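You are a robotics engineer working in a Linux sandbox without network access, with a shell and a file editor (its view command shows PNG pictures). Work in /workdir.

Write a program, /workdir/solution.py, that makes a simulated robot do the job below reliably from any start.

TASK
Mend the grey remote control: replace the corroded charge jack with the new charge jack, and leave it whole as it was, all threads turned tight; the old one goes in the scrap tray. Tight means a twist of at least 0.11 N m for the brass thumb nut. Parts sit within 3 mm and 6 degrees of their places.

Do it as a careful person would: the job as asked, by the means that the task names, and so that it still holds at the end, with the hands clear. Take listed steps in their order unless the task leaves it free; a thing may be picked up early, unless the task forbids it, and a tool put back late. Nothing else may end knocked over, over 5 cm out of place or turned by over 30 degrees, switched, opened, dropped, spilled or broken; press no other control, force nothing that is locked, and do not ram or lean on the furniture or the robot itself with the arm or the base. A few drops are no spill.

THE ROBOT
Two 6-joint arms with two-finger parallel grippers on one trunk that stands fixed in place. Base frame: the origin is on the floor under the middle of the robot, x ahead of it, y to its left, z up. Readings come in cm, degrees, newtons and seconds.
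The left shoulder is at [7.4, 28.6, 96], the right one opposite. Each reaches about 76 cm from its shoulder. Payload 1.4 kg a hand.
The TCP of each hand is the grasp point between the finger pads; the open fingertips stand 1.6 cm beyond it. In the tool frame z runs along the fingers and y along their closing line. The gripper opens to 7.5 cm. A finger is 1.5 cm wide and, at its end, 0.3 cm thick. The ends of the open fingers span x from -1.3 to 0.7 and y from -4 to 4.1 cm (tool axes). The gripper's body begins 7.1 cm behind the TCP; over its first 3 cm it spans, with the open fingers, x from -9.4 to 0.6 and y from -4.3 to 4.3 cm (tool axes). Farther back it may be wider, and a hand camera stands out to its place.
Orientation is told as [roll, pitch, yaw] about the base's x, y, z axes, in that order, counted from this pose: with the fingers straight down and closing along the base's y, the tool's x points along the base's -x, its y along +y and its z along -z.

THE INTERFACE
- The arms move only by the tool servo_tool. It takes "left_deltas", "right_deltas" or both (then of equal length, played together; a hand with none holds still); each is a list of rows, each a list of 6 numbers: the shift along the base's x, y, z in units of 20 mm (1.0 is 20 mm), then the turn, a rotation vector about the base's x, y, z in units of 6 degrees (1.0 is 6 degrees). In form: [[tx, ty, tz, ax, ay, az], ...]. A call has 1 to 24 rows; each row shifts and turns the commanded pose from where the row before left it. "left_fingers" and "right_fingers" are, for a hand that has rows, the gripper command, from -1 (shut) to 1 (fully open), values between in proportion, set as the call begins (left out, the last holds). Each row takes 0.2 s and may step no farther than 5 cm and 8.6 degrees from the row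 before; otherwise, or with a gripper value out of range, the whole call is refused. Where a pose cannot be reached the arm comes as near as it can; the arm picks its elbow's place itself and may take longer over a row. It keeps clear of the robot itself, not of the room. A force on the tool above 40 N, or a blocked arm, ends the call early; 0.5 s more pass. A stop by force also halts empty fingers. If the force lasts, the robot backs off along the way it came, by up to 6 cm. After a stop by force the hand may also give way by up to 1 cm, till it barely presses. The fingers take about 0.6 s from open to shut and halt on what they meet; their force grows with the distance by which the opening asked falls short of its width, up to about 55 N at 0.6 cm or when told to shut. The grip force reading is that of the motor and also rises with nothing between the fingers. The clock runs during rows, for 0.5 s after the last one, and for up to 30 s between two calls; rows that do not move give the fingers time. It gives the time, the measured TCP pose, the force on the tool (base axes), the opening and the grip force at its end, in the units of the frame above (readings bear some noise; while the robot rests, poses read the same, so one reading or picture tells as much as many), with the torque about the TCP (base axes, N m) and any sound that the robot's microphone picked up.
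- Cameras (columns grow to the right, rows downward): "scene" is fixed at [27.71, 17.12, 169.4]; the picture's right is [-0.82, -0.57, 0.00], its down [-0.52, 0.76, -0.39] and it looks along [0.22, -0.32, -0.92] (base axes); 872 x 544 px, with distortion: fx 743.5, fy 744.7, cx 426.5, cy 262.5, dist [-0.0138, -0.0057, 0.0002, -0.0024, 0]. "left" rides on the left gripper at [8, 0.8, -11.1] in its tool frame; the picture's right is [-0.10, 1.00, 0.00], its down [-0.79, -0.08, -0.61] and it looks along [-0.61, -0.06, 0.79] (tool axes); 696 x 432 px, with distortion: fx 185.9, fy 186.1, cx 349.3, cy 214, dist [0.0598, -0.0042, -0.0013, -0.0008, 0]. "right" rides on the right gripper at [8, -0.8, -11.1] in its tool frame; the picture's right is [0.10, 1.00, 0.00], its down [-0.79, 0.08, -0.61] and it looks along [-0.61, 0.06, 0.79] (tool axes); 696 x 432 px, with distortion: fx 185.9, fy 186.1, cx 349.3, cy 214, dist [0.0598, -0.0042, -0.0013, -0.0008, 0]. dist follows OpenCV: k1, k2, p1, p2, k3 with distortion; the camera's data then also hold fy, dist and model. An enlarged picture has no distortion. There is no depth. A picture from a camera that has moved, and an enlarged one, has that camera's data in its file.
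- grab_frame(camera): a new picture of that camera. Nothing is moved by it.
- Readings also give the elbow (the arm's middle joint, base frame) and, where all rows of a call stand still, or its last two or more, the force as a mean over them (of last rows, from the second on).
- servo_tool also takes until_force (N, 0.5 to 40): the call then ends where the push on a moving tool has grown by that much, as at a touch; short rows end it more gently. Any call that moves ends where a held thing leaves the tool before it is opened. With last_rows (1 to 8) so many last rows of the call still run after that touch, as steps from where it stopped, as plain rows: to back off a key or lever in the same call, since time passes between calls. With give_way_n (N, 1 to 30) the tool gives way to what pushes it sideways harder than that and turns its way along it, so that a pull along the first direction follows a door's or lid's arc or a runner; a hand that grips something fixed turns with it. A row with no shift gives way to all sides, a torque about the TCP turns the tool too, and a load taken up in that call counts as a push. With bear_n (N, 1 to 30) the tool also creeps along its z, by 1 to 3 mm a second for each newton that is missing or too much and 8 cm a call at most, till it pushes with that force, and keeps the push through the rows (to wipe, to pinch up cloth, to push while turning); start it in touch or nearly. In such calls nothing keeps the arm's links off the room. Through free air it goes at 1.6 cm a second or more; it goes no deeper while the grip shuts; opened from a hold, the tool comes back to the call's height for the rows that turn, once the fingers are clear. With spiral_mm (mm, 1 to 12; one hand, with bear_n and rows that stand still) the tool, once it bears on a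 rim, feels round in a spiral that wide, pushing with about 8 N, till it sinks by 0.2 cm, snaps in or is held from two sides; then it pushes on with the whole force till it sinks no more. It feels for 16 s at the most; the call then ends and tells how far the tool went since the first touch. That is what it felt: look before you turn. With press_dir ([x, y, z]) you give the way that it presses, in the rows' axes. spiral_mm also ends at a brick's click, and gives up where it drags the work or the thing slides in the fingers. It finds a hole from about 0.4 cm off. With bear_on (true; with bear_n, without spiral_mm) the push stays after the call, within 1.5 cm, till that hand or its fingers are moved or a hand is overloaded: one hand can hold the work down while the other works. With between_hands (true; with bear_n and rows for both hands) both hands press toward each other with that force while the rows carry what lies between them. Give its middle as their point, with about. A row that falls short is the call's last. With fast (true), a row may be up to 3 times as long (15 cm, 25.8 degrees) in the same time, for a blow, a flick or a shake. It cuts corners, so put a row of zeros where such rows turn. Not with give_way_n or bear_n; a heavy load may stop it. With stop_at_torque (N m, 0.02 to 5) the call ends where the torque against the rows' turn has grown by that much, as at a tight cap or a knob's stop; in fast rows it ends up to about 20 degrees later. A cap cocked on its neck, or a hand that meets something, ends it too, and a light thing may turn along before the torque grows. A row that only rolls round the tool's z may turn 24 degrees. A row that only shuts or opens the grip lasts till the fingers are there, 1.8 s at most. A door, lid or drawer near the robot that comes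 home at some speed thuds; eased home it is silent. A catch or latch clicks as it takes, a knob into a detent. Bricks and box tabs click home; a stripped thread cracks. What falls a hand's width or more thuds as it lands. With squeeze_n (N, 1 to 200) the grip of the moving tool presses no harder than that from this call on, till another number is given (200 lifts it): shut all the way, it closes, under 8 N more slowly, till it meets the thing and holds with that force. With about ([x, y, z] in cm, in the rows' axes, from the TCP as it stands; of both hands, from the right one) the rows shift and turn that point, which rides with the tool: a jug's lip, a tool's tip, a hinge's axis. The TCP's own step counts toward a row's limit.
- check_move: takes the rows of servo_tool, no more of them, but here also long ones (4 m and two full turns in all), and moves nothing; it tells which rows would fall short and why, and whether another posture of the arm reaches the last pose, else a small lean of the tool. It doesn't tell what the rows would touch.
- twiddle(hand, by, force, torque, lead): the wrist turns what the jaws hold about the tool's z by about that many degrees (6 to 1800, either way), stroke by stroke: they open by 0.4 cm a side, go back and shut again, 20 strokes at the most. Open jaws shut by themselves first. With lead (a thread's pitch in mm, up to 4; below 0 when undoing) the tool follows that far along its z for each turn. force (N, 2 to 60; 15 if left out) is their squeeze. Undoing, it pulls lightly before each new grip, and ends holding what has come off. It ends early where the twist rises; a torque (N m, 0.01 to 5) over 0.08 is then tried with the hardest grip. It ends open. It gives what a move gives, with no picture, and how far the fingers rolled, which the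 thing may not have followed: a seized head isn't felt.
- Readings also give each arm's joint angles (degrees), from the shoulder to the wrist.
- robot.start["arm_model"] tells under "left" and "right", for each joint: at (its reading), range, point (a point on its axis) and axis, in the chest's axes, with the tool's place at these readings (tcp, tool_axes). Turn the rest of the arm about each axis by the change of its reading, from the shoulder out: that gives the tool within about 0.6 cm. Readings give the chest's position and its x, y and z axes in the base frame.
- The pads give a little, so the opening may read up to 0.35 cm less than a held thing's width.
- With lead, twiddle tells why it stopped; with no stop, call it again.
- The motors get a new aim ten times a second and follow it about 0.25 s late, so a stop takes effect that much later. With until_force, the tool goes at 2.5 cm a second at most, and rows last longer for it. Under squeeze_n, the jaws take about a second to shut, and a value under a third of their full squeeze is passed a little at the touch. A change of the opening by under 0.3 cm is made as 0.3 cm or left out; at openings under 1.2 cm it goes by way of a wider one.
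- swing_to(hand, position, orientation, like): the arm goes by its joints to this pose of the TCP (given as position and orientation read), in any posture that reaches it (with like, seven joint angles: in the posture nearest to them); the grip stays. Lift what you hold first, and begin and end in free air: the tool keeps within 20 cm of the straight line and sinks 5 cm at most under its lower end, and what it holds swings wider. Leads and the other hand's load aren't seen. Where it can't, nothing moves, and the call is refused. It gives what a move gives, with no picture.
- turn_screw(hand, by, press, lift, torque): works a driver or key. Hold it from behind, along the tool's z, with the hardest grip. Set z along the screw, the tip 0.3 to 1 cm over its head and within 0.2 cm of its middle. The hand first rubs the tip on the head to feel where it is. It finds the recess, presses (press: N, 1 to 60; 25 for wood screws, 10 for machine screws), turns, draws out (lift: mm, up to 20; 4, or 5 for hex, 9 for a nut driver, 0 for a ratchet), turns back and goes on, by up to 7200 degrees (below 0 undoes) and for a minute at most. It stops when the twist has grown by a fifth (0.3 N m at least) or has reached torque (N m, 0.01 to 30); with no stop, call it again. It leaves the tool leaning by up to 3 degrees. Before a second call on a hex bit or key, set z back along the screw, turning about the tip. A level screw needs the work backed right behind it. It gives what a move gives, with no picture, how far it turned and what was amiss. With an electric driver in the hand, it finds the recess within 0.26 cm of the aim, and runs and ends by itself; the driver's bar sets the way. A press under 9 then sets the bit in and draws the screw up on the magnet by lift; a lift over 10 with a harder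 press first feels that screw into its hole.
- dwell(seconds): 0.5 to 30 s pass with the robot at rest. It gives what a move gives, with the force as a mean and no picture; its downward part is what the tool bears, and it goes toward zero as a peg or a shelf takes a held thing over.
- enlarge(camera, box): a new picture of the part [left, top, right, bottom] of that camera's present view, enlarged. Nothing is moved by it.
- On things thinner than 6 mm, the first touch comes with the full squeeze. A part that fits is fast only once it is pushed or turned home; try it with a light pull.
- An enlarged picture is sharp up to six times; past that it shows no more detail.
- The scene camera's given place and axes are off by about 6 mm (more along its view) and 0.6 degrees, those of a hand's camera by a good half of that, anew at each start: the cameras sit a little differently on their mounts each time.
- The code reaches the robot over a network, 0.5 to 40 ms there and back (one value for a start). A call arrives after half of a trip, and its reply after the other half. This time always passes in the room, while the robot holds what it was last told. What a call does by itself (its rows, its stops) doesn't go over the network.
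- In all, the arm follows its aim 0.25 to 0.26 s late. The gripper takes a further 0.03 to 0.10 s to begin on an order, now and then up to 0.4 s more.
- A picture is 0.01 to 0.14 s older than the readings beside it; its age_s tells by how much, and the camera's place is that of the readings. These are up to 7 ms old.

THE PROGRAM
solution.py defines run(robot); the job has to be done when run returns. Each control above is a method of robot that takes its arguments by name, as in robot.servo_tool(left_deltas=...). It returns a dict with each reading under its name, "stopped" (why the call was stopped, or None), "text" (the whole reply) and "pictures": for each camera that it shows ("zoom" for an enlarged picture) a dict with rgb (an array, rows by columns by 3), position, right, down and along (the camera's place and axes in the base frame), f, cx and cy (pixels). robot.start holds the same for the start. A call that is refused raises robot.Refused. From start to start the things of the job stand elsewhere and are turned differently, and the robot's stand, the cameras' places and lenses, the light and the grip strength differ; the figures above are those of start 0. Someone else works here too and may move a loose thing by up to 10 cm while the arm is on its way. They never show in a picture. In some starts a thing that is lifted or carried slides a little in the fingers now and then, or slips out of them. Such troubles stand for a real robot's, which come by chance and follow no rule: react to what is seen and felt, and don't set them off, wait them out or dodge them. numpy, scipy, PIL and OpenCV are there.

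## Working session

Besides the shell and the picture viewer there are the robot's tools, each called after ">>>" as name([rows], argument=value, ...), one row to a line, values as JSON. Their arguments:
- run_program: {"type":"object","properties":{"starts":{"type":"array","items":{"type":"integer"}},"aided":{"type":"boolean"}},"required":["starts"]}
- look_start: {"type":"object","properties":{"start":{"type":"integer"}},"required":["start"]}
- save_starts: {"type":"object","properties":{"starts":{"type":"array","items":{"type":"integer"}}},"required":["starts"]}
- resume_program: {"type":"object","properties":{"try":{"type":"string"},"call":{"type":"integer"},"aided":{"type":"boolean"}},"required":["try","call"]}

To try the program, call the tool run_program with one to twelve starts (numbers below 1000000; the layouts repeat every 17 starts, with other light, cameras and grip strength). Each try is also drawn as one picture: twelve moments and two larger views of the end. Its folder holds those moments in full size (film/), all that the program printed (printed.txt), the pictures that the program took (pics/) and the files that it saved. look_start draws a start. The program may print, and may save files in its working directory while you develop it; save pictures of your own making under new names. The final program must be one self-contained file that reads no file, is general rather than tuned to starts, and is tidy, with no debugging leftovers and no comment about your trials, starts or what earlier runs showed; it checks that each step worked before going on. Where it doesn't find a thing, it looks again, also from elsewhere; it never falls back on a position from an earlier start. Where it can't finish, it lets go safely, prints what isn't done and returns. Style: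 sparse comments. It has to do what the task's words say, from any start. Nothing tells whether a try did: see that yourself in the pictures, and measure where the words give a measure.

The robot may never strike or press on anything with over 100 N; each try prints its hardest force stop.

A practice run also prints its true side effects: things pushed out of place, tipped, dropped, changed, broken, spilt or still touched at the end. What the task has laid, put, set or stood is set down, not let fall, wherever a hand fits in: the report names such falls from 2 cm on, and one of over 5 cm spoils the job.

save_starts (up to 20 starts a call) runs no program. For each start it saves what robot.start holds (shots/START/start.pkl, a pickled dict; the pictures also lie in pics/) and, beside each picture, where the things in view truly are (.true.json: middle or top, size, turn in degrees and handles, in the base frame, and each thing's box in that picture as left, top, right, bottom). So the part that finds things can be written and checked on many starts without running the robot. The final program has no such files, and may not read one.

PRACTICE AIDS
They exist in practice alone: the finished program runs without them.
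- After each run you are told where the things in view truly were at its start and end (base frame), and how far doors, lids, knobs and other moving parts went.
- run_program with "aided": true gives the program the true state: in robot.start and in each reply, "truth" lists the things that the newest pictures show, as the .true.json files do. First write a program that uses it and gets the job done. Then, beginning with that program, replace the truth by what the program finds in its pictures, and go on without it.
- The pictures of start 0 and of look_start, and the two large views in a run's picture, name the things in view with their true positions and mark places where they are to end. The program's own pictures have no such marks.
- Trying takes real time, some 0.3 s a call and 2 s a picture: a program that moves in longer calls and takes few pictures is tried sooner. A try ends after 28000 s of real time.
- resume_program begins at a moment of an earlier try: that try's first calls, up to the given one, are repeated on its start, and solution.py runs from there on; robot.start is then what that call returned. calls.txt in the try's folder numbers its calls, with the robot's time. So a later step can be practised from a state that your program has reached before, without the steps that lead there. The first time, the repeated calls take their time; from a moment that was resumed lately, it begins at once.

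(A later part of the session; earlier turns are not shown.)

```bash
cd /workdir && wc -l src/*.py dev/*.py && cat src/f_job.py
```

```text
    87 src/a_geometry.py
   158 src/b_models.py
   167 src/c_vision.py
   365 src/d_arm.py
   263 src/e_bench.py
   358 src/f_job.py
    11 dev/an1.py
    16 dev/an2.py
    60 dev/base.py
    11 dev/build.py
    35 dev/collect1.py
    20 dev/collect2.py
    87 dev/devtools.py
    79 dev/eba.py
     8 dev/ed.py
    18 dev/fing.py
    23 dev/fing2.py
    21 dev/fit1.py
    17 dev/fit2.py
    32 dev/kcal.py
    33 dev/lag2.py
    13 dev/lagdata.py
     3 dev/lib.py
    38 dev/mfit.py
    36 dev/ortho.py
     9 dev/partshots.py
    10 dev/plot.py
    62 dev/sfm.py
    18 dev/show.py
    12 dev/showkept.py
  2070 total
# ---------------------------------------------------------------- the repair

THREAD_PITCH = 0.08
THREAD_END, STUD_TIP = 7.8, 8.3
TIGHT = 0.27  # N m over the wrist's own drag: well over what is asked, as the reading is rough


class Repair(Bench):

    def grip_in_seat(self, arm, part, tolerance, grip=None):
        grip = part.grip(self.seat_pitch(part)) if grip is None else grip
        goal = part.pose @ grip
        over = raised(goal, max(1.8, 7 - apply(goal, TIPS)[2]))
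        self.use(arm).travel(raised(over, 1.5), opening=part.size[0] + 1.1)
        if not arm.fix():
            raise Trouble("the remote control is not where it was")
        arm.go(over, 0.5)
        arm.align(over, slack(0.15, 0.2, 0.3))
        arm.go(goal, 0.4)
        arm.align(goal, tolerance)
        self.close_on(arm, part, goal, grip)

    def comes_free(self, arm, lift=0.7):
        """Try the held part with a light pull; it stays lifted if it comes."""
        arm.fix()
        start = arm.tool
        arm.go(raised(start, lift), 0.25)
        arm.fix()
        free = arm.tool[2, 3] - start[2, 3] > 0.45 * lift
        if not free:
            arm.relax()
        return free

    def let_go_in_seat(self, arm):
        self.release(arm)
        arm.go(raised(arm.tool, 2.5), 0.5)

    def seated(self, arm, part):
        arm.fix()
        place, share, _ = self.sight(arm, part, part.seat, reach=0.8)
        part.pose = place if share > 0.55 else None
        return share > 0.55 and (abs(gap(place, part.seat)) < slack(0.25, 0.25, 0.25, 4)).all()

    # The thumb nut.

    def nut_grip(self, yaw, height):
        return pose((0, 0, height)) @ self.nut.grip(turn=yaw - self.nut.yaw)

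    def stroke_ends(self):
        yaws = [yaw for yaw in range(-85, 170, 5) if self.right.posture(self.nut_grip(yaw, 9)) is not None]
        runs = np.split(yaws, np.flatnonzero(np.diff(yaws) > 5) + 1)
        longest = max(runs, key=len)
        if len(longest) < 22:
            raise Trouble("the thumb nut is out of reach")
        return longest[0] + 10, longest[-1] - 10

    def swing(self, start, degrees, rise=0.0, hop=0.0, **options):
        """Take the tool from the pose `start` round the stud."""
        arm, path = self.right, []
        for share in eased(int(abs(degrees) / (18 if hop else 12)) + 1):
            lift = rise * share + hop * np.sin(np.pi * share)
            path += arm.line_to(flat(0, 0, lift, degrees * share) @ start, 9, path[-1] if path else arm.q)[-1:]
        arm.follow(path, fast=True, **options)

    def grip_nut(self, yaw, squeeze):
        """Come to the nut on its stud with this yaw and take it."""
        arm, nut = self.use(self.right), self.nut
        goal = self.nut_grip(yaw, nut.pose[2, 3])
        if norm(apply(arm.tool, TIPS) - apply(goal, TIPS)) < 0.8:
            now = yaw_of(arm.tool)
            self.swing(self.nut_grip(now, nut.pose[2, 3]), yaw - now, hop=0.5, learn=True)
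        else:
            arm.travel(raised(goal, 3.5), opening=3)
            arm.align(raised(goal, 1.8), slack(0.15, 0.15, 0.3))
            arm.go(goal, 0.5)
        arm.fix()
        arm.settle(goal, slack(0.1, 0.1, 0.12))
        self.close_on(arm, nut, goal, nut.grip(), squeeze)
        return goal

    def leave_nut(self, height):
        self.release(self.right).pose = pose((0, 0, height))
        self.right.anchor()

    def take_nut_off(self):
        arm, nut = self.right, self.nut
        if not self.in_remote(nut):
            return self.find(nut)
        low, high = self.stroke_ends()
        for _ in range(int(12 * 360 / (high - low))):
            rise = THREAD_PITCH * (high - low) / 360
            height = min(nut.pose[2, 3] + rise, THREAD_END)
            self.swing(self.grip_nut(low, 50), high - low, rise)
            LOG(arm, "undone", height, TRUTH(arm, nut))
            if height > THREAD_END - 0.1 and self.comes_free(arm):
                arm.go(raised(arm.tool, 1), 0.4)
                return self.park(arm)
            self.leave_nut(height)
        raise Trouble("the thumb nut does not come off")

    def twists(self):
        """Turn on round the stud in small steps, giving the twist read after each."""
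        arm = self.right
        start, q = arm.tool, arm.q
        for degrees in range(3, 40, 3):
            ahead = arm.line_to(flat(0, 0, 0, -degrees) @ start, 9, q)[-1]
            way, q = np.clip((ahead - q) / (0.3 * DEG), -1, 1) * (0, 0, 0, 1, 1, 1), ahead
            arm.send([q + arm.lead(way)] * 2)
            LOG(arm, "twist", degrees, arm.torque, (q - arm.q)[5] / DEG, arm.heard)
            yield arm.torque[2]

    def feels_tight(self, drag):
        """Turn on with a hard grip for as long as the nut resists."""
        self.right.grip(0, squeeze_n=200)
        easy = 0
        for twist in self.twists():
            easy = easy + 1 if twist < drag + 0.05 else 0
            if easy == 3 or twist > drag + TIGHT:
                break
        return twist > drag + TIGHT

    def put_nut_on(self):
        arm, nut = self.right, self.nut
        low, high = self.stroke_ends()
        stroke, drag = high - low - 35, None
        if not self.in_remote(nut):
            self.pick(nut)
            arm.held = arm.held @ flat(0, 0, 0, yaw_of(inv(arm.held)) - high)
            self.lower_onto_stud(arm)
            self.swing(pose((0, 0, THREAD_END)) @ inv(arm.held), -stroke, force=(0, 0, -2))
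            self.leave_nut(THREAD_END - 0.05)
        for _ in range(int(12 * 360 / stroke)):
            height = max(nut.pose[2, 3] - THREAD_PITCH * stroke / 360, nut.seat[2, 3])
            # With so light a grip the fingers slip before the thread is strained.
            self.swing(self.grip_nut(high, 12), -stroke, force=(0, 0, -1))
            tight = drag is not None and height < nut.seat[2, 3] + 0.1 and self.feels_tight(drag)
            LOG(arm, "done", height, TRUTH(arm, nut))
            self.leave_nut(height)
            if drag is None:
                drag = max(0, np.median([*itertools.islice(self.twists(), 3)]))
            if tight:
                break
        else:
            raise Trouble("the thumb nut does not come tight")
        arm.go(raised(arm.tool, 2.5), 0.5)
        arm.go(self.nut_grip(high - 30, STUD_TIP + 1.5))
        if not self.seated(arm, nut):
            raise Trouble("the thumb nut is not down on the clamp")

    # The clamp and the pack.

    def in_remote(self, part):
        return part.pose is not None and norm((part.pose - part.seat)[:3, 3]) < 1.5

    def lift_out(self, part):
        if not self.in_remote(part):
            return self.find(part)
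        arm = self.right
        self.grip_in_seat(arm, part, slack(0.1, 0.2, 0.1))
        if not any(self.comes_free(arm, lift) for lift in (1.0, 1.5, 2.0)):
            self.let_go_in_seat(arm)
            raise Trouble(f"the {part.name} does not lift")
        arm.go(raised(part.seat, 2.6) @ inv(arm.held), 0.4)
        self.park(arm)

    def lower_onto_stud(self, arm):
        """Set the held part's bore over the stud and let it down past the tip."""
        at = lambda z: pose((0, 0, z)) @ inv(arm.held)
        arm.travel(at(STUD_TIP + 1.5))
        for _ in range(5):
            arm.fix()
            self.check_load(arm)
            bore = arm.held[:3, 3]
            arm.go(at(STUD_TIP + 0.3), 0.4)
            arm.align(at(STUD_TIP + 0.2), slack(0.07, 0.07, 0.13, 1.2), bore)
            arm.go(at(STUD_TIP - 0.65), 0.2)
            arm.fix()
            LOG(arm, "onstud", arm.tool @ arm.held, TRUTH(arm, arm.load))
            x, y, z = apply(arm.tool, bore)
            if z < STUD_TIP - 0.3 and np.hypot(x, y) < 0.25:
                return
            arm.go(at(STUD_TIP + 0.8), 0.4)
        raise Trouble(f"the {arm.load.name} does not go onto the stud")

    def put_clamp_on(self):
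        arm, clamp = self.right, self.clamp
        self.pick(clamp)
        self.lower_onto_stud(arm)
        at = lambda z, yaw=0: clamp.seat @ flat(0, 0, z, yaw) @ inv(arm.held)
        for yaw in (0, 3, -3, 6, -6):
            arm.drive([(at(0.7, yaw), (0, 0, -1), 5)])
            arm.fix()
            LOG(arm, "onpin", arm.tool @ arm.held, TRUTH(arm, clamp))
            if (arm.tool @ arm.held)[2, 3] < clamp.seat[2, 3] + 0.9:
                break
        else:
            raise Trouble("the pack clamp does not go onto its pin")
        arm.drive([(at(-0.3), (0, 0, -2), 6)])
        self.let_go_in_seat(arm)
        if not self.seated(arm, clamp):
            raise Trouble("the pack clamp is not seated")

    def put_pack_in(self):
        """One end and one edge go in first and are pushed into the bay's corner."""
        arm, pack = self.right, self.pack
        self.pick(arm, pack, self.seat_pitch(arm, pack))
        at = lambda x, y, z, dip, roll: pack.seat @ pose((x, y, z), (-dip * DEG, -roll * DEG, 0)) @ inv(arm.held)
        arm.travel(at(0, 0, 3.5, 0, 0))
        arm.fix()
        self.check_load(arm)
        arm.go(at(0.1, -0.3, 2, 4, 0), 0.5)
        arm.align(at(0, -0.3, 1.7, 4, 0), slack(0.08, 0.12, 0.15, 1))
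        arm.drive([(at(0, -0.3, 1.0, 4, 0), (0, 0, 0), 4), (at(0, 0.2, 0.95, 4, 0), (0, 1.5, 0), 4)])
        arm.fix()  # LOG
        LOG(arm, "wall", arm.tool @ arm.held, TRUTH(arm, pack))
        for side in (0, 1, -1, 2, -2):
            arm.drive([(at(0.15 * side, 0.1, 0.2, 0, 0), (1.2 * side, 0.7, -3), 8)])
            arm.fix()
            LOG(arm, "bay", arm.tool @ arm.held, TRUTH(arm, pack))
            if (arm.tool @ arm.held)[2, 3] < pack.seat[2, 3] + 0.5:
                break
        else:
            raise Trouble("the battery pack does not go into its bay")
        arm.drive([(at(0, 0, -0.3, 0, 0), (0, 0, -8), 6), (at(0, 0, -0.3, 0, 0), (0, 0, 0), 3)])
        self.let_go_in_seat(arm)
        if not self.seated(arm, pack):
            raise Trouble("the battery pack is not seated")

    # The jacks.

    def pull_jack(self, jack):
        """The left hand pulls while the right one holds the remote down by the clamp's post."""
        left, right = self.arms
        self.grip_in_seat(left, jack, slack(0.1, 0.1, 0.12))
        press = pose((0.4, 1.6, 6.3), (27 * DEG, 0, 0)) @ hand_at(0, 0, 0, 0, -11)
        corner, force = (0.55, 0, 1.55), np.array([0, 8, -22])
        self.resting.discard(right)
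        right.travel(pose((0, -4, 5.5)) @ press, opening=0)
        right.fix()
        right.go(raised(press, 2.8))
        right.align(raised(press, 2.8), slack(0.2, 0.2, 0.3, 2))
        right.go(press, 0.4)
        right.drive([(press, force, 8)], corner)
        start = left.tool
        left.grip(0, squeeze_n=200)
        upward = left.straight_pull()
        for pull in range(4, 37, 2):
            left.drive([(start, pull * upward, 3)])
            if "pop" in left.heard or left.tool[2, 3] > start[2, 3] + 0.9:
                break
        left.go(pose((0, -0.2, max(1.2, left.tool[2, 3] - start[2, 3]))) @ start, 0.5)
        right.drive([(press, 0 * force, 8)], corner)
        right.go(raised(press, 3))
        right.go(pose((0, -5, 5.5)) @ press)
        left.fix()
        if left.tool[2, 3] < start[2, 3] + 0.7:
            raise Trouble(f"the {jack.name} does not come out")

    def scrap_old_jack(self):
        arm, old, tray = self.left, self.old, self.tray
        self.find(tray)
        if self.in_remote(old):
            self.pull_jack(old)
        else:
            self.pick(old)
        options = []
        for yaw, lean in itertools.product(range(-60, 181, 20), (0, 8, 16, 24)):
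            goal = arm.leant(flat(*tray.pose[:2, 3], 0.4 + lean / 50, yaw) @ inv(arm.held), lean)
            options.append((abs(yaw) / 200 + lean / 10, 2.6, arm, goal))
        goal, before = self.choose(options, tray)[2], tray.pose
        self.use(arm).travel(raised(goal, 3))
        self.check(arm, tray)
        self.set_down(arm, pose((*(tray.pose - before)[:2, 3], 0)) @ goal)

    def put_new_jack_in(self):
        """The jack is leant, slid into its seat's corner, levelled and pressed home."""
        arm, jack = self.left, self.new
        self.pick(jack)
        at = lambda x, y, z, roll: jack.seat @ pose((x, y, z), (0, -roll * DEG, 0)) @ inv(arm.held)
        arm.travel(at(0.2, -0.4, 3.8, 0))
        arm.fix()
        self.check_load(arm)
        arm.align(at(0.2, -0.4, 3.1, 0), slack(0.2, 0.15, 0.25))
        arm.go(at(0.3, -0.25, 1, 7), 0.4)
        arm.align(at(0.3, -0.25, 1, 7), slack(0.1, 0.1, 0.2), arm.held[:3, 3])
        LOG(arm, "hover", arm.tool @ arm.held, TRUTH(arm, jack))
        point = (0, 0, 2)
        arm.drive([(at(0.3, 0.1, 0.9, 7), (0, 1, 0), 3), (at(0.3, 0.1, 0.15, 7), (0, 1, 0), 4)], point)
        arm.drive([(at(0, 0.1, 0.1 - push / 10, 7), (-push, 1, 0), 4) for push in (1, 2, 3)], point)
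        arm.drive([(at(0, 0, -0.3, 0), (-1, 0.5, -1), 6)], point)
        arm.fix()
        LOG(arm, "in", arm.tool @ arm.held, TRUTH(arm, jack))
        start = arm.tool
        arm.grip(0, squeeze_n=200)
        arm.relax()
        for push in range(6, 36, 3):
            arm.drive([(start, (0, 0, -push), 2)], point)
            if "snap" in arm.heard:
                break
        else:
            raise Trouble("the new jack does not snap home")
        arm.drive([(start, (0, 0, 0), 5)], point)
        self.let_go_in_seat(arm)

    # Running the steps.

    def recover(self):
        """Leave both hands empty."""
        for arm in self.arms:
            arm.relax()
            if arm.load and arm.width < arm.load.size[0] - 0.5:
                arm.load = None
        for arm in self.arms:
            if arm.load:
                self.use(arm)
                if norm((arm.tool @ arm.held - arm.load.seat)[:3, 3]) < 1.5 and not self.comes_free(arm, 1.2):
                    self.let_go_in_seat(arm)
                else:
                    self.park(arm)

    def withdraw(self):
        for arm in self.arms:
            self.rest(arm)

    def steps(self):
        return [("find the remote control", self.get_bearings),
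                ("take the thumb nut off", self.take_nut_off),
                ("lift the pack clamp off", lambda: self.lift_out(self.clamp)),
                ("lift the battery pack out", lambda: self.lift_out(self.pack)),
                ("put the corroded jack in the scrap tray", self.scrap_old_jack),
                ("fit the new jack", self.put_new_jack_in),
                ("put the battery pack back", self.put_pack_in),
                ("put the pack clamp back", self.put_clamp_on),
                ("screw the thumb nut tight", self.put_nut_on),
                ("take the hands away", self.withdraw)]

    def attempt(self, title, step, tries=5):
        for again in range(tries):
            try:
                if again:
                    self.recover()
                step()
                return True
            except (Trouble, self.robot.Refused) as trouble:
                print(f"While trying to {title}: {trouble}")
        return False


def run(robot):
    job = Repair(robot)
    steps = job.steps()
    for index, step in enumerate(steps):
        if not job.attempt(*step):
            job.attempt("let go", job.recover, 2)
            job.attempt(*steps[-1], 2)
            print("Not done: " + "; ".join(title for title, _ in steps[index:]))
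            return
    print("The new jack is in, the remote control is whole again, and the old jack is in the scrap tray.")
```

```bash
cd /workdir && cat src/e_bench.py
```

```text
# ---------------------------------------------------------------- finding, picking and placing

def slack(x, y, z, degrees=1.5):
    return spread(np.array([x, y, z]), degrees)


class Bench:
    VIEWS = [(3, 14, 19, 0), (-2, 10, 16, -35), (10, 16, 15, -60), (-4, 3, 15, -80), (12, 18, 17, 0)]

    def __init__(self, robot):
        self.robot = robot
        self.left, self.right = self.arms = Arm(robot, "left"), Arm(robot, "right")
        self.parts = self.nut, self.clamp, self.pack, self.old, self.new, self.tray = make_parts()
        for part in self.parts[:4]:
            part.pose = part.seat
        self.resting = set()

    def fitter(self, part):
        return self.left if part.yaw < 0 else self.right

    def rest(self, arm):
        if arm not in self.resting:
            arm.travel(arm.to_work @ hand_at(29, 36 * arm.side, BENCH_HEIGHT + 19, -20 * arm.side, -11))
            self.resting.add(arm)

    def use(self, arm):
        """Give this arm the room."""
        self.rest(self.right if arm is self.left else self.left)
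        self.resting.discard(arm)
        return arm

    def views(self, arm):
        """Take the hand from one view of its side of the mat to the next."""
        for x, y, z, yaw in self.VIEWS:
            self.use(arm).travel(hand_at(x, 4 + y * arm.side, z, yaw * arm.side, -5), 14, opening=7.5)
            yield

    def get_bearings(self):
        pictures = dict(self.robot.start["pictures"])
        for height in BENCH_HEIGHT + np.array([0, 0, 4, -4]):
            shots = {name: Shot(pictures[name]) for name in ("scene", "left", "right")}
            for arm in self.arms:
                arm.mask(shots[arm.name])
            _, work = max((spot_remote(s, s.given, height) for s in shots.values()), key=lambda found: found[0])
            for arm in self.arms:
                arm.locate(work)
            if all(self.calibrate(arm, height) for arm in self.arms):
                return
            for arm in self.arms:
                self.rest(arm)
            for name in shots:
                pictures[name] = self.robot.grab_frame(camera=name)["pictures"][name]
        raise Trouble("the remote control was not found")

    def calibrate(self, arm, height):
        for _ in self.views(arm):
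            shot = Shot(self.robot.grab_frame(camera=arm.name)["pictures"][arm.name])
            arm.mask(shot)
            score, work = spot_remote(shot, shot.given, height)
            LOG(arm, "spot", score, work)
            if score > 12:
                arm.locate(work)
            if arm.fix():
                break
        else:
            return False
        self.scan(arm, [part for part in self.parts if part.pose is None])
        for x, y, yaw in ((-3, 19, 0), (-3, 15, 20), (0, 22, -15)):
            arm.travel(hand_at(x, 4 + y * arm.side, 9, yaw * arm.side))
            if arm.find_fingers():
                return True
        return False

    # Seeing the parts.

    def picture(self, arm, points, behind_remote=True):
        shot = arm.zoom(apply(inv(arm.tool), points))
        for _, low, high in REMOTE_BOXES if behind_remote else ():
            shot.hide(apply(inv(arm.camera), corners(low, high)))
        return shot

    def sight(self, arm, part, place, turns=(-10, -5, 0, 5, 10), reach=1.5):
        """Fit the part near this pose. Gives the pose, the share that matches and the share in view."""
        shot = self.picture(arm, apply(place, part.corners(np.array([reach, reach, 0.5]))), place[2, 3] < 2.5)
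        view, middle = inv(arm.camera) @ place, part.box.mean(0)
        scale = shot.f / apply(view, middle)[2]
        guesses = [turned(pose((0, 0, z)), (0, 0, turn * DEG), middle)
                   for turn in ([0] if part.round else turns) for z in ((-0.6, 0, 0.6) if len(turns) < 9 else (0,))]
        doubt = np.r_[1, 1, 0.3, np.radians([0.7, 0.7, 0.1 if part.round else 8])]
        D, share, _ = shot.match(view, part.edges, doubt, reach * scale, guesses, max(2, round(scale / 20)))
        shown = shot.share_shown(carried(view @ D, part.edges))
        LOG(arm, "sight", part.name, place @ D, share, shown, shot, TRUTH(arm, part))
        return place @ D, share, shown

    def scan(self, arm, wanted):
        """Look for these parts among all that isn't blue on the mat."""
        if not wanted:
            return
        places = grid(np.add(MAT[0], 0.5), np.add(MAT[1], -0.5), 0.7, 0.15)
        rgb, shown = self.picture(arm, places[::10, ::10].reshape(-1, 3)).colours(apply(inv(arm.camera), places))
        warmth = sum(tints(rgb))
        for blob in blobs(shown & (warmth > 0.55 * np.percentile(warmth[shown], 30)), places[..., :2], 5):
            middle, sides, _ = cv2.minAreaRect(blob.astype(np.float32))
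            if clearance([(*middle, 0.7)], self.obstacles()) < 0:
                continue
            for part in wanted:
                if part.pose is None and all(0.5 * a < b < a + 3 for a, b in zip(part.size, sorted(sides))):
                    guess = flat(*middle) @ pose(-part.box.mean(0) * (1, 1, 0))
                    place, share, shown = self.sight(arm, part, guess, range(0, 360, 8), 1 + part.size[1] / 2)
                    if share > 0.62 and shown > 0.6:
                        part.pose = place
                        break

    def find(self, part):
        arms = self.arms if part.yaw < 0 or part is self.tray else self.arms[::-1]
        for arm in arms if part.pose is None else ():
            for _ in self.views(arm):
                arm.fix()
                self.scan(arm, [part])
                if part.pose is not None:
                    return
        if part.pose is None:
            raise Trouble(f"the {part.name} was not found")

    def check(self, arm, part):
        """Make sure that the part still lies where it was, and note its pose exactly."""
        place, share, shown = self.sight(arm, part, part.pose)
        if shown < 0.45:
            return
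        shift = gap(part.pose, place)
        part.pose = place if share > 0.55 else None
        if part.pose is None or norm(shift[:2]) > 1.5 or abs(shift[5]) > 15 * DEG:
            raise Trouble(f"the {part.name} has moved")

    def check_load(self, arm):
        """See how the part sits in the fingers now."""
        part, tips = arm.load, pose(TIPS)
        if arm.width < part.size[0] - 0.5:
            raise Trouble(f"the {part.name} slipped from the fingers")
        shot = arm.zoom(apply(arm.held, part.corners(0.8)))
        edges = carried(inv(tips) @ arm.held, part.edges)
        scale = shot.f / 14
        guesses = [pose((0, 0, z), (0, turn * DEG, 0)) for z in (0, 0.4) for turn in ([0] if part.round else (0, -6, 6))]
        doubt = np.r_[0.15, 0.05, 0.2, np.radians([0.5, 1 if part.round else 4, 0.5])]
        D, share, _ = shot.match(inv(arm.mount) @ tips, edges, doubt, 0.5 * scale, guesses, max(2, round(scale / 20)))
        LOG(arm, "load", gap(np.eye(4), D), share, _, shot, arm.tool @ tips @ D @ inv(tips) @ arm.held, TRUTH(arm, part))
        if share > 0.55:
            seen, middle = tips @ D @ inv(tips) @ arm.held, part.box.mean(0)
            # A small part's distance is seen badly, so along the line of sight the likeliest shift is taken.
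            ray, likely = apply(seen, middle) - arm.mount[:3, 3], np.array([0.08, 0.05, 0.2])
            shift, ray = (apply(seen, middle) - apply(arm.held, middle)) / likely, ray / norm(ray)
            back = -(ray / likely) @ shift / (norm(ray / likely) ** 2 + (part.size[1] / 0.3) ** 2)
            arm.held = pose(back * ray) @ seen

    # Choosing grips and places.

    def obstacles(self, but=None):
        return REMOTE_BOXES + [(p.pose, *p.box) for p in self.parts if p.pose is not None and p is not but]

    def choose(self, options, but):
        """Of options (cost, opening, arm, tool pose, ...) the cheapest that is in reach and has room."""
        points, boxes = {width: hand_points(width) for width in {o[1] for o in options}}, self.obstacles(but)
        rated = [(clearance(apply(o[3], points[o[1]]), boxes), o) for o in options]
        for room, option in sorted(rated, key=lambda pair: pair[1][0] + 2.5 / np.clip(pair[0], 0.1, 1.2)):
            if room > 0.1 and option[2].reaches(option[3]):
                LOG(option[2], "choose", option[0], room, option[3] @ FINGERS_DOWN)
                return option[1:]
        raise Trouble("no hand has room there")

    def seat_pitch(self, part):
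        """The least lean at which the hand reaches the part's seat."""
        for pitch in (-11, -15, -19, -23, -27, -31):
            if self.fitter(part).posture(raised(part.seat, 3) @ part.grip(pitch)) is not None:
                return pitch
        raise Trouble(f"the {part.name}'s place is out of reach")

    def grip_options(self, part):
        """The grip that fitting takes, and dearer ones that only serve to move the part."""
        arm, pitch = self.fitter(part), self.seat_pitch(part)
        turns = range(0, 360, 20 if part.round else 180 if part.size[1] > 5 else 90)
        for hand, turn, lean, roll in itertools.product(self.arms, turns, {pitch, 0, -11, -25, -38}, (0, -15, 15)):
            fits = hand is arm and (turn == 0 or part.round) and lean == pitch and roll == 0
            grip = part.grip(lean, turn)
            axis = flat(0, 0, 0, part.yaw + turn)[:3, 0]
            rolled = turned(raised(grip, abs(roll) / 50), axis * roll * DEG, apply(grip, TIPS))
            cost = abs(yaw_of(part.pose @ grip) - part.yaw) / 300 if fits else 3 + abs(lean + 11) / 40 + abs(roll) / 20
            yield cost, part.across(grip) + 1.4, hand, part.pose @ rolled, rolled, grip, fits

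    def close_on(self, arm, part, goal, grip, squeeze=35):
        """Shut the fingers on the part, which has the grip `grip` with the tool at `goal`."""
        across = part.across(grip)
        error = gap(np.eye(4), inv(arm.tool) @ goal) * (1, 0, 1, 0, 1, 0)
        arm.grip(0, squeeze_n=squeeze)
        if abs(arm.width - across + 0.1) > 0.3:
            arm.grip(across + 1.2)
            raise Trouble(f"the fingers missed the {part.name}")
        arm.load, arm.held, part.pose = part, advanced(np.eye(4), error) @ inv(grip), None

    def release(self, arm):
        part, arm.load = arm.load, None
        part.pose = arm.tool @ arm.held
        arm.relax()
        arm.grip(arm.width + 1.1)
        return part

    def pick(self, part):
        """Take the part from the mat with the grip for fitting it, moving it first if need be."""
        for _ in range(3):
            self.find(part)
            opening, hand, _, rolled, grip, fits = self.choose([*self.grip_options(part)], part)
            self.use(hand).travel(raised(part.pose @ rolled, part.size[2] + 1.5), opening=opening)
            hand.fix()
            for height in (part.size[2] - 0.3, 0):
                self.check(hand, part)
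                hand.go(raised(part.pose @ rolled, height), 0.5)
                hand.settle(raised(part.pose @ rolled, height), slack(0.2, 0.2, 0.3 if height else 0.12, 2.5))
            self.check(hand, part)
            hand.settle(part.pose @ rolled, slack(0.12, 0.12, 0.1, 2.5))
            self.close_on(hand, part, part.pose @ rolled, grip)
            hand.go(raised(hand.tool, 1.5), 0.5)
            self.check_load(hand)
            if fits:
                return
            self.park(hand)
        raise Trouble(f"the {part.name} could not be gripped the right way")

    def set_down(self, arm, goal):
        arm.travel(raised(goal, 1.5))
        self.check_load(arm)
        for depth in (0.7, 1.3, 1.9):
            arm.go(raised(goal, -depth), 0.35)
            if arm.tool[2, 3] > goal[2, 3] - depth + 0.35:
                break
        part = self.release(arm)
        part.pose = flat(*part.pose[:3, 3], yaw_of(part.pose))
        arm.go(raised(arm.tool, part.size[2] + 0.5), 0.6)
        place, share, shown = self.sight(arm, part, part.pose)
        if share > 0.55 and shown > 0.45:
            part.pose = place

    def free_spot(self, arm):
        """A place on the mat for the part in the hand, from which it can be taken for fitting."""
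        part = arm.load
        liked = {self.nut: (-4, -16), self.clamp: (3, -18), self.pack: (-6, 22)}.get(part, (-1, 22))
        taker, grip = self.fitter(part), part.grip(self.seat_pitch(part))
        boxes, hand, options = self.obstacles(), hand_points(part.size[0] + 1.6), []
        body = np.concatenate(np.linspace(part.corners(), part.corners()[::-1], 5))
        for spot, yaw in itertools.product(grid((-7, -22), (17, 28), 0, 1).reshape(-1, 3), (0, -30, 30, -60, 60, 90)):
            place = flat(*spot, yaw)
            outline = apply(place, body)
            if ((outline[:, :2] > np.add(MAT[0], 0.9)) & (outline[:, :2] < np.add(MAT[1], -0.9))).all():
                room = min(clearance(outline, boxes), 5)
                if room > 1.8:
                    options.append((norm(spot[:2] - liked) / 10 + abs(yaw) / 40 + 6 / room, place))
        for _, place in sorted(options, key=lambda option: option[0]):
            moves = (arm, place @ inv(arm.held)), (taker, place @ grip)
            if all(clearance(apply(T, hand), boxes) > 1.2 and who.reaches(T) for who, T in moves):
                LOG(arm, "park", part.name, place)
                return place
        raise Trouble(f"there is no free spot for the {part.name}")

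    def park(self, arm):
        self.set_down(arm, self.free_spot(arm) @ inv(arm.held))
```

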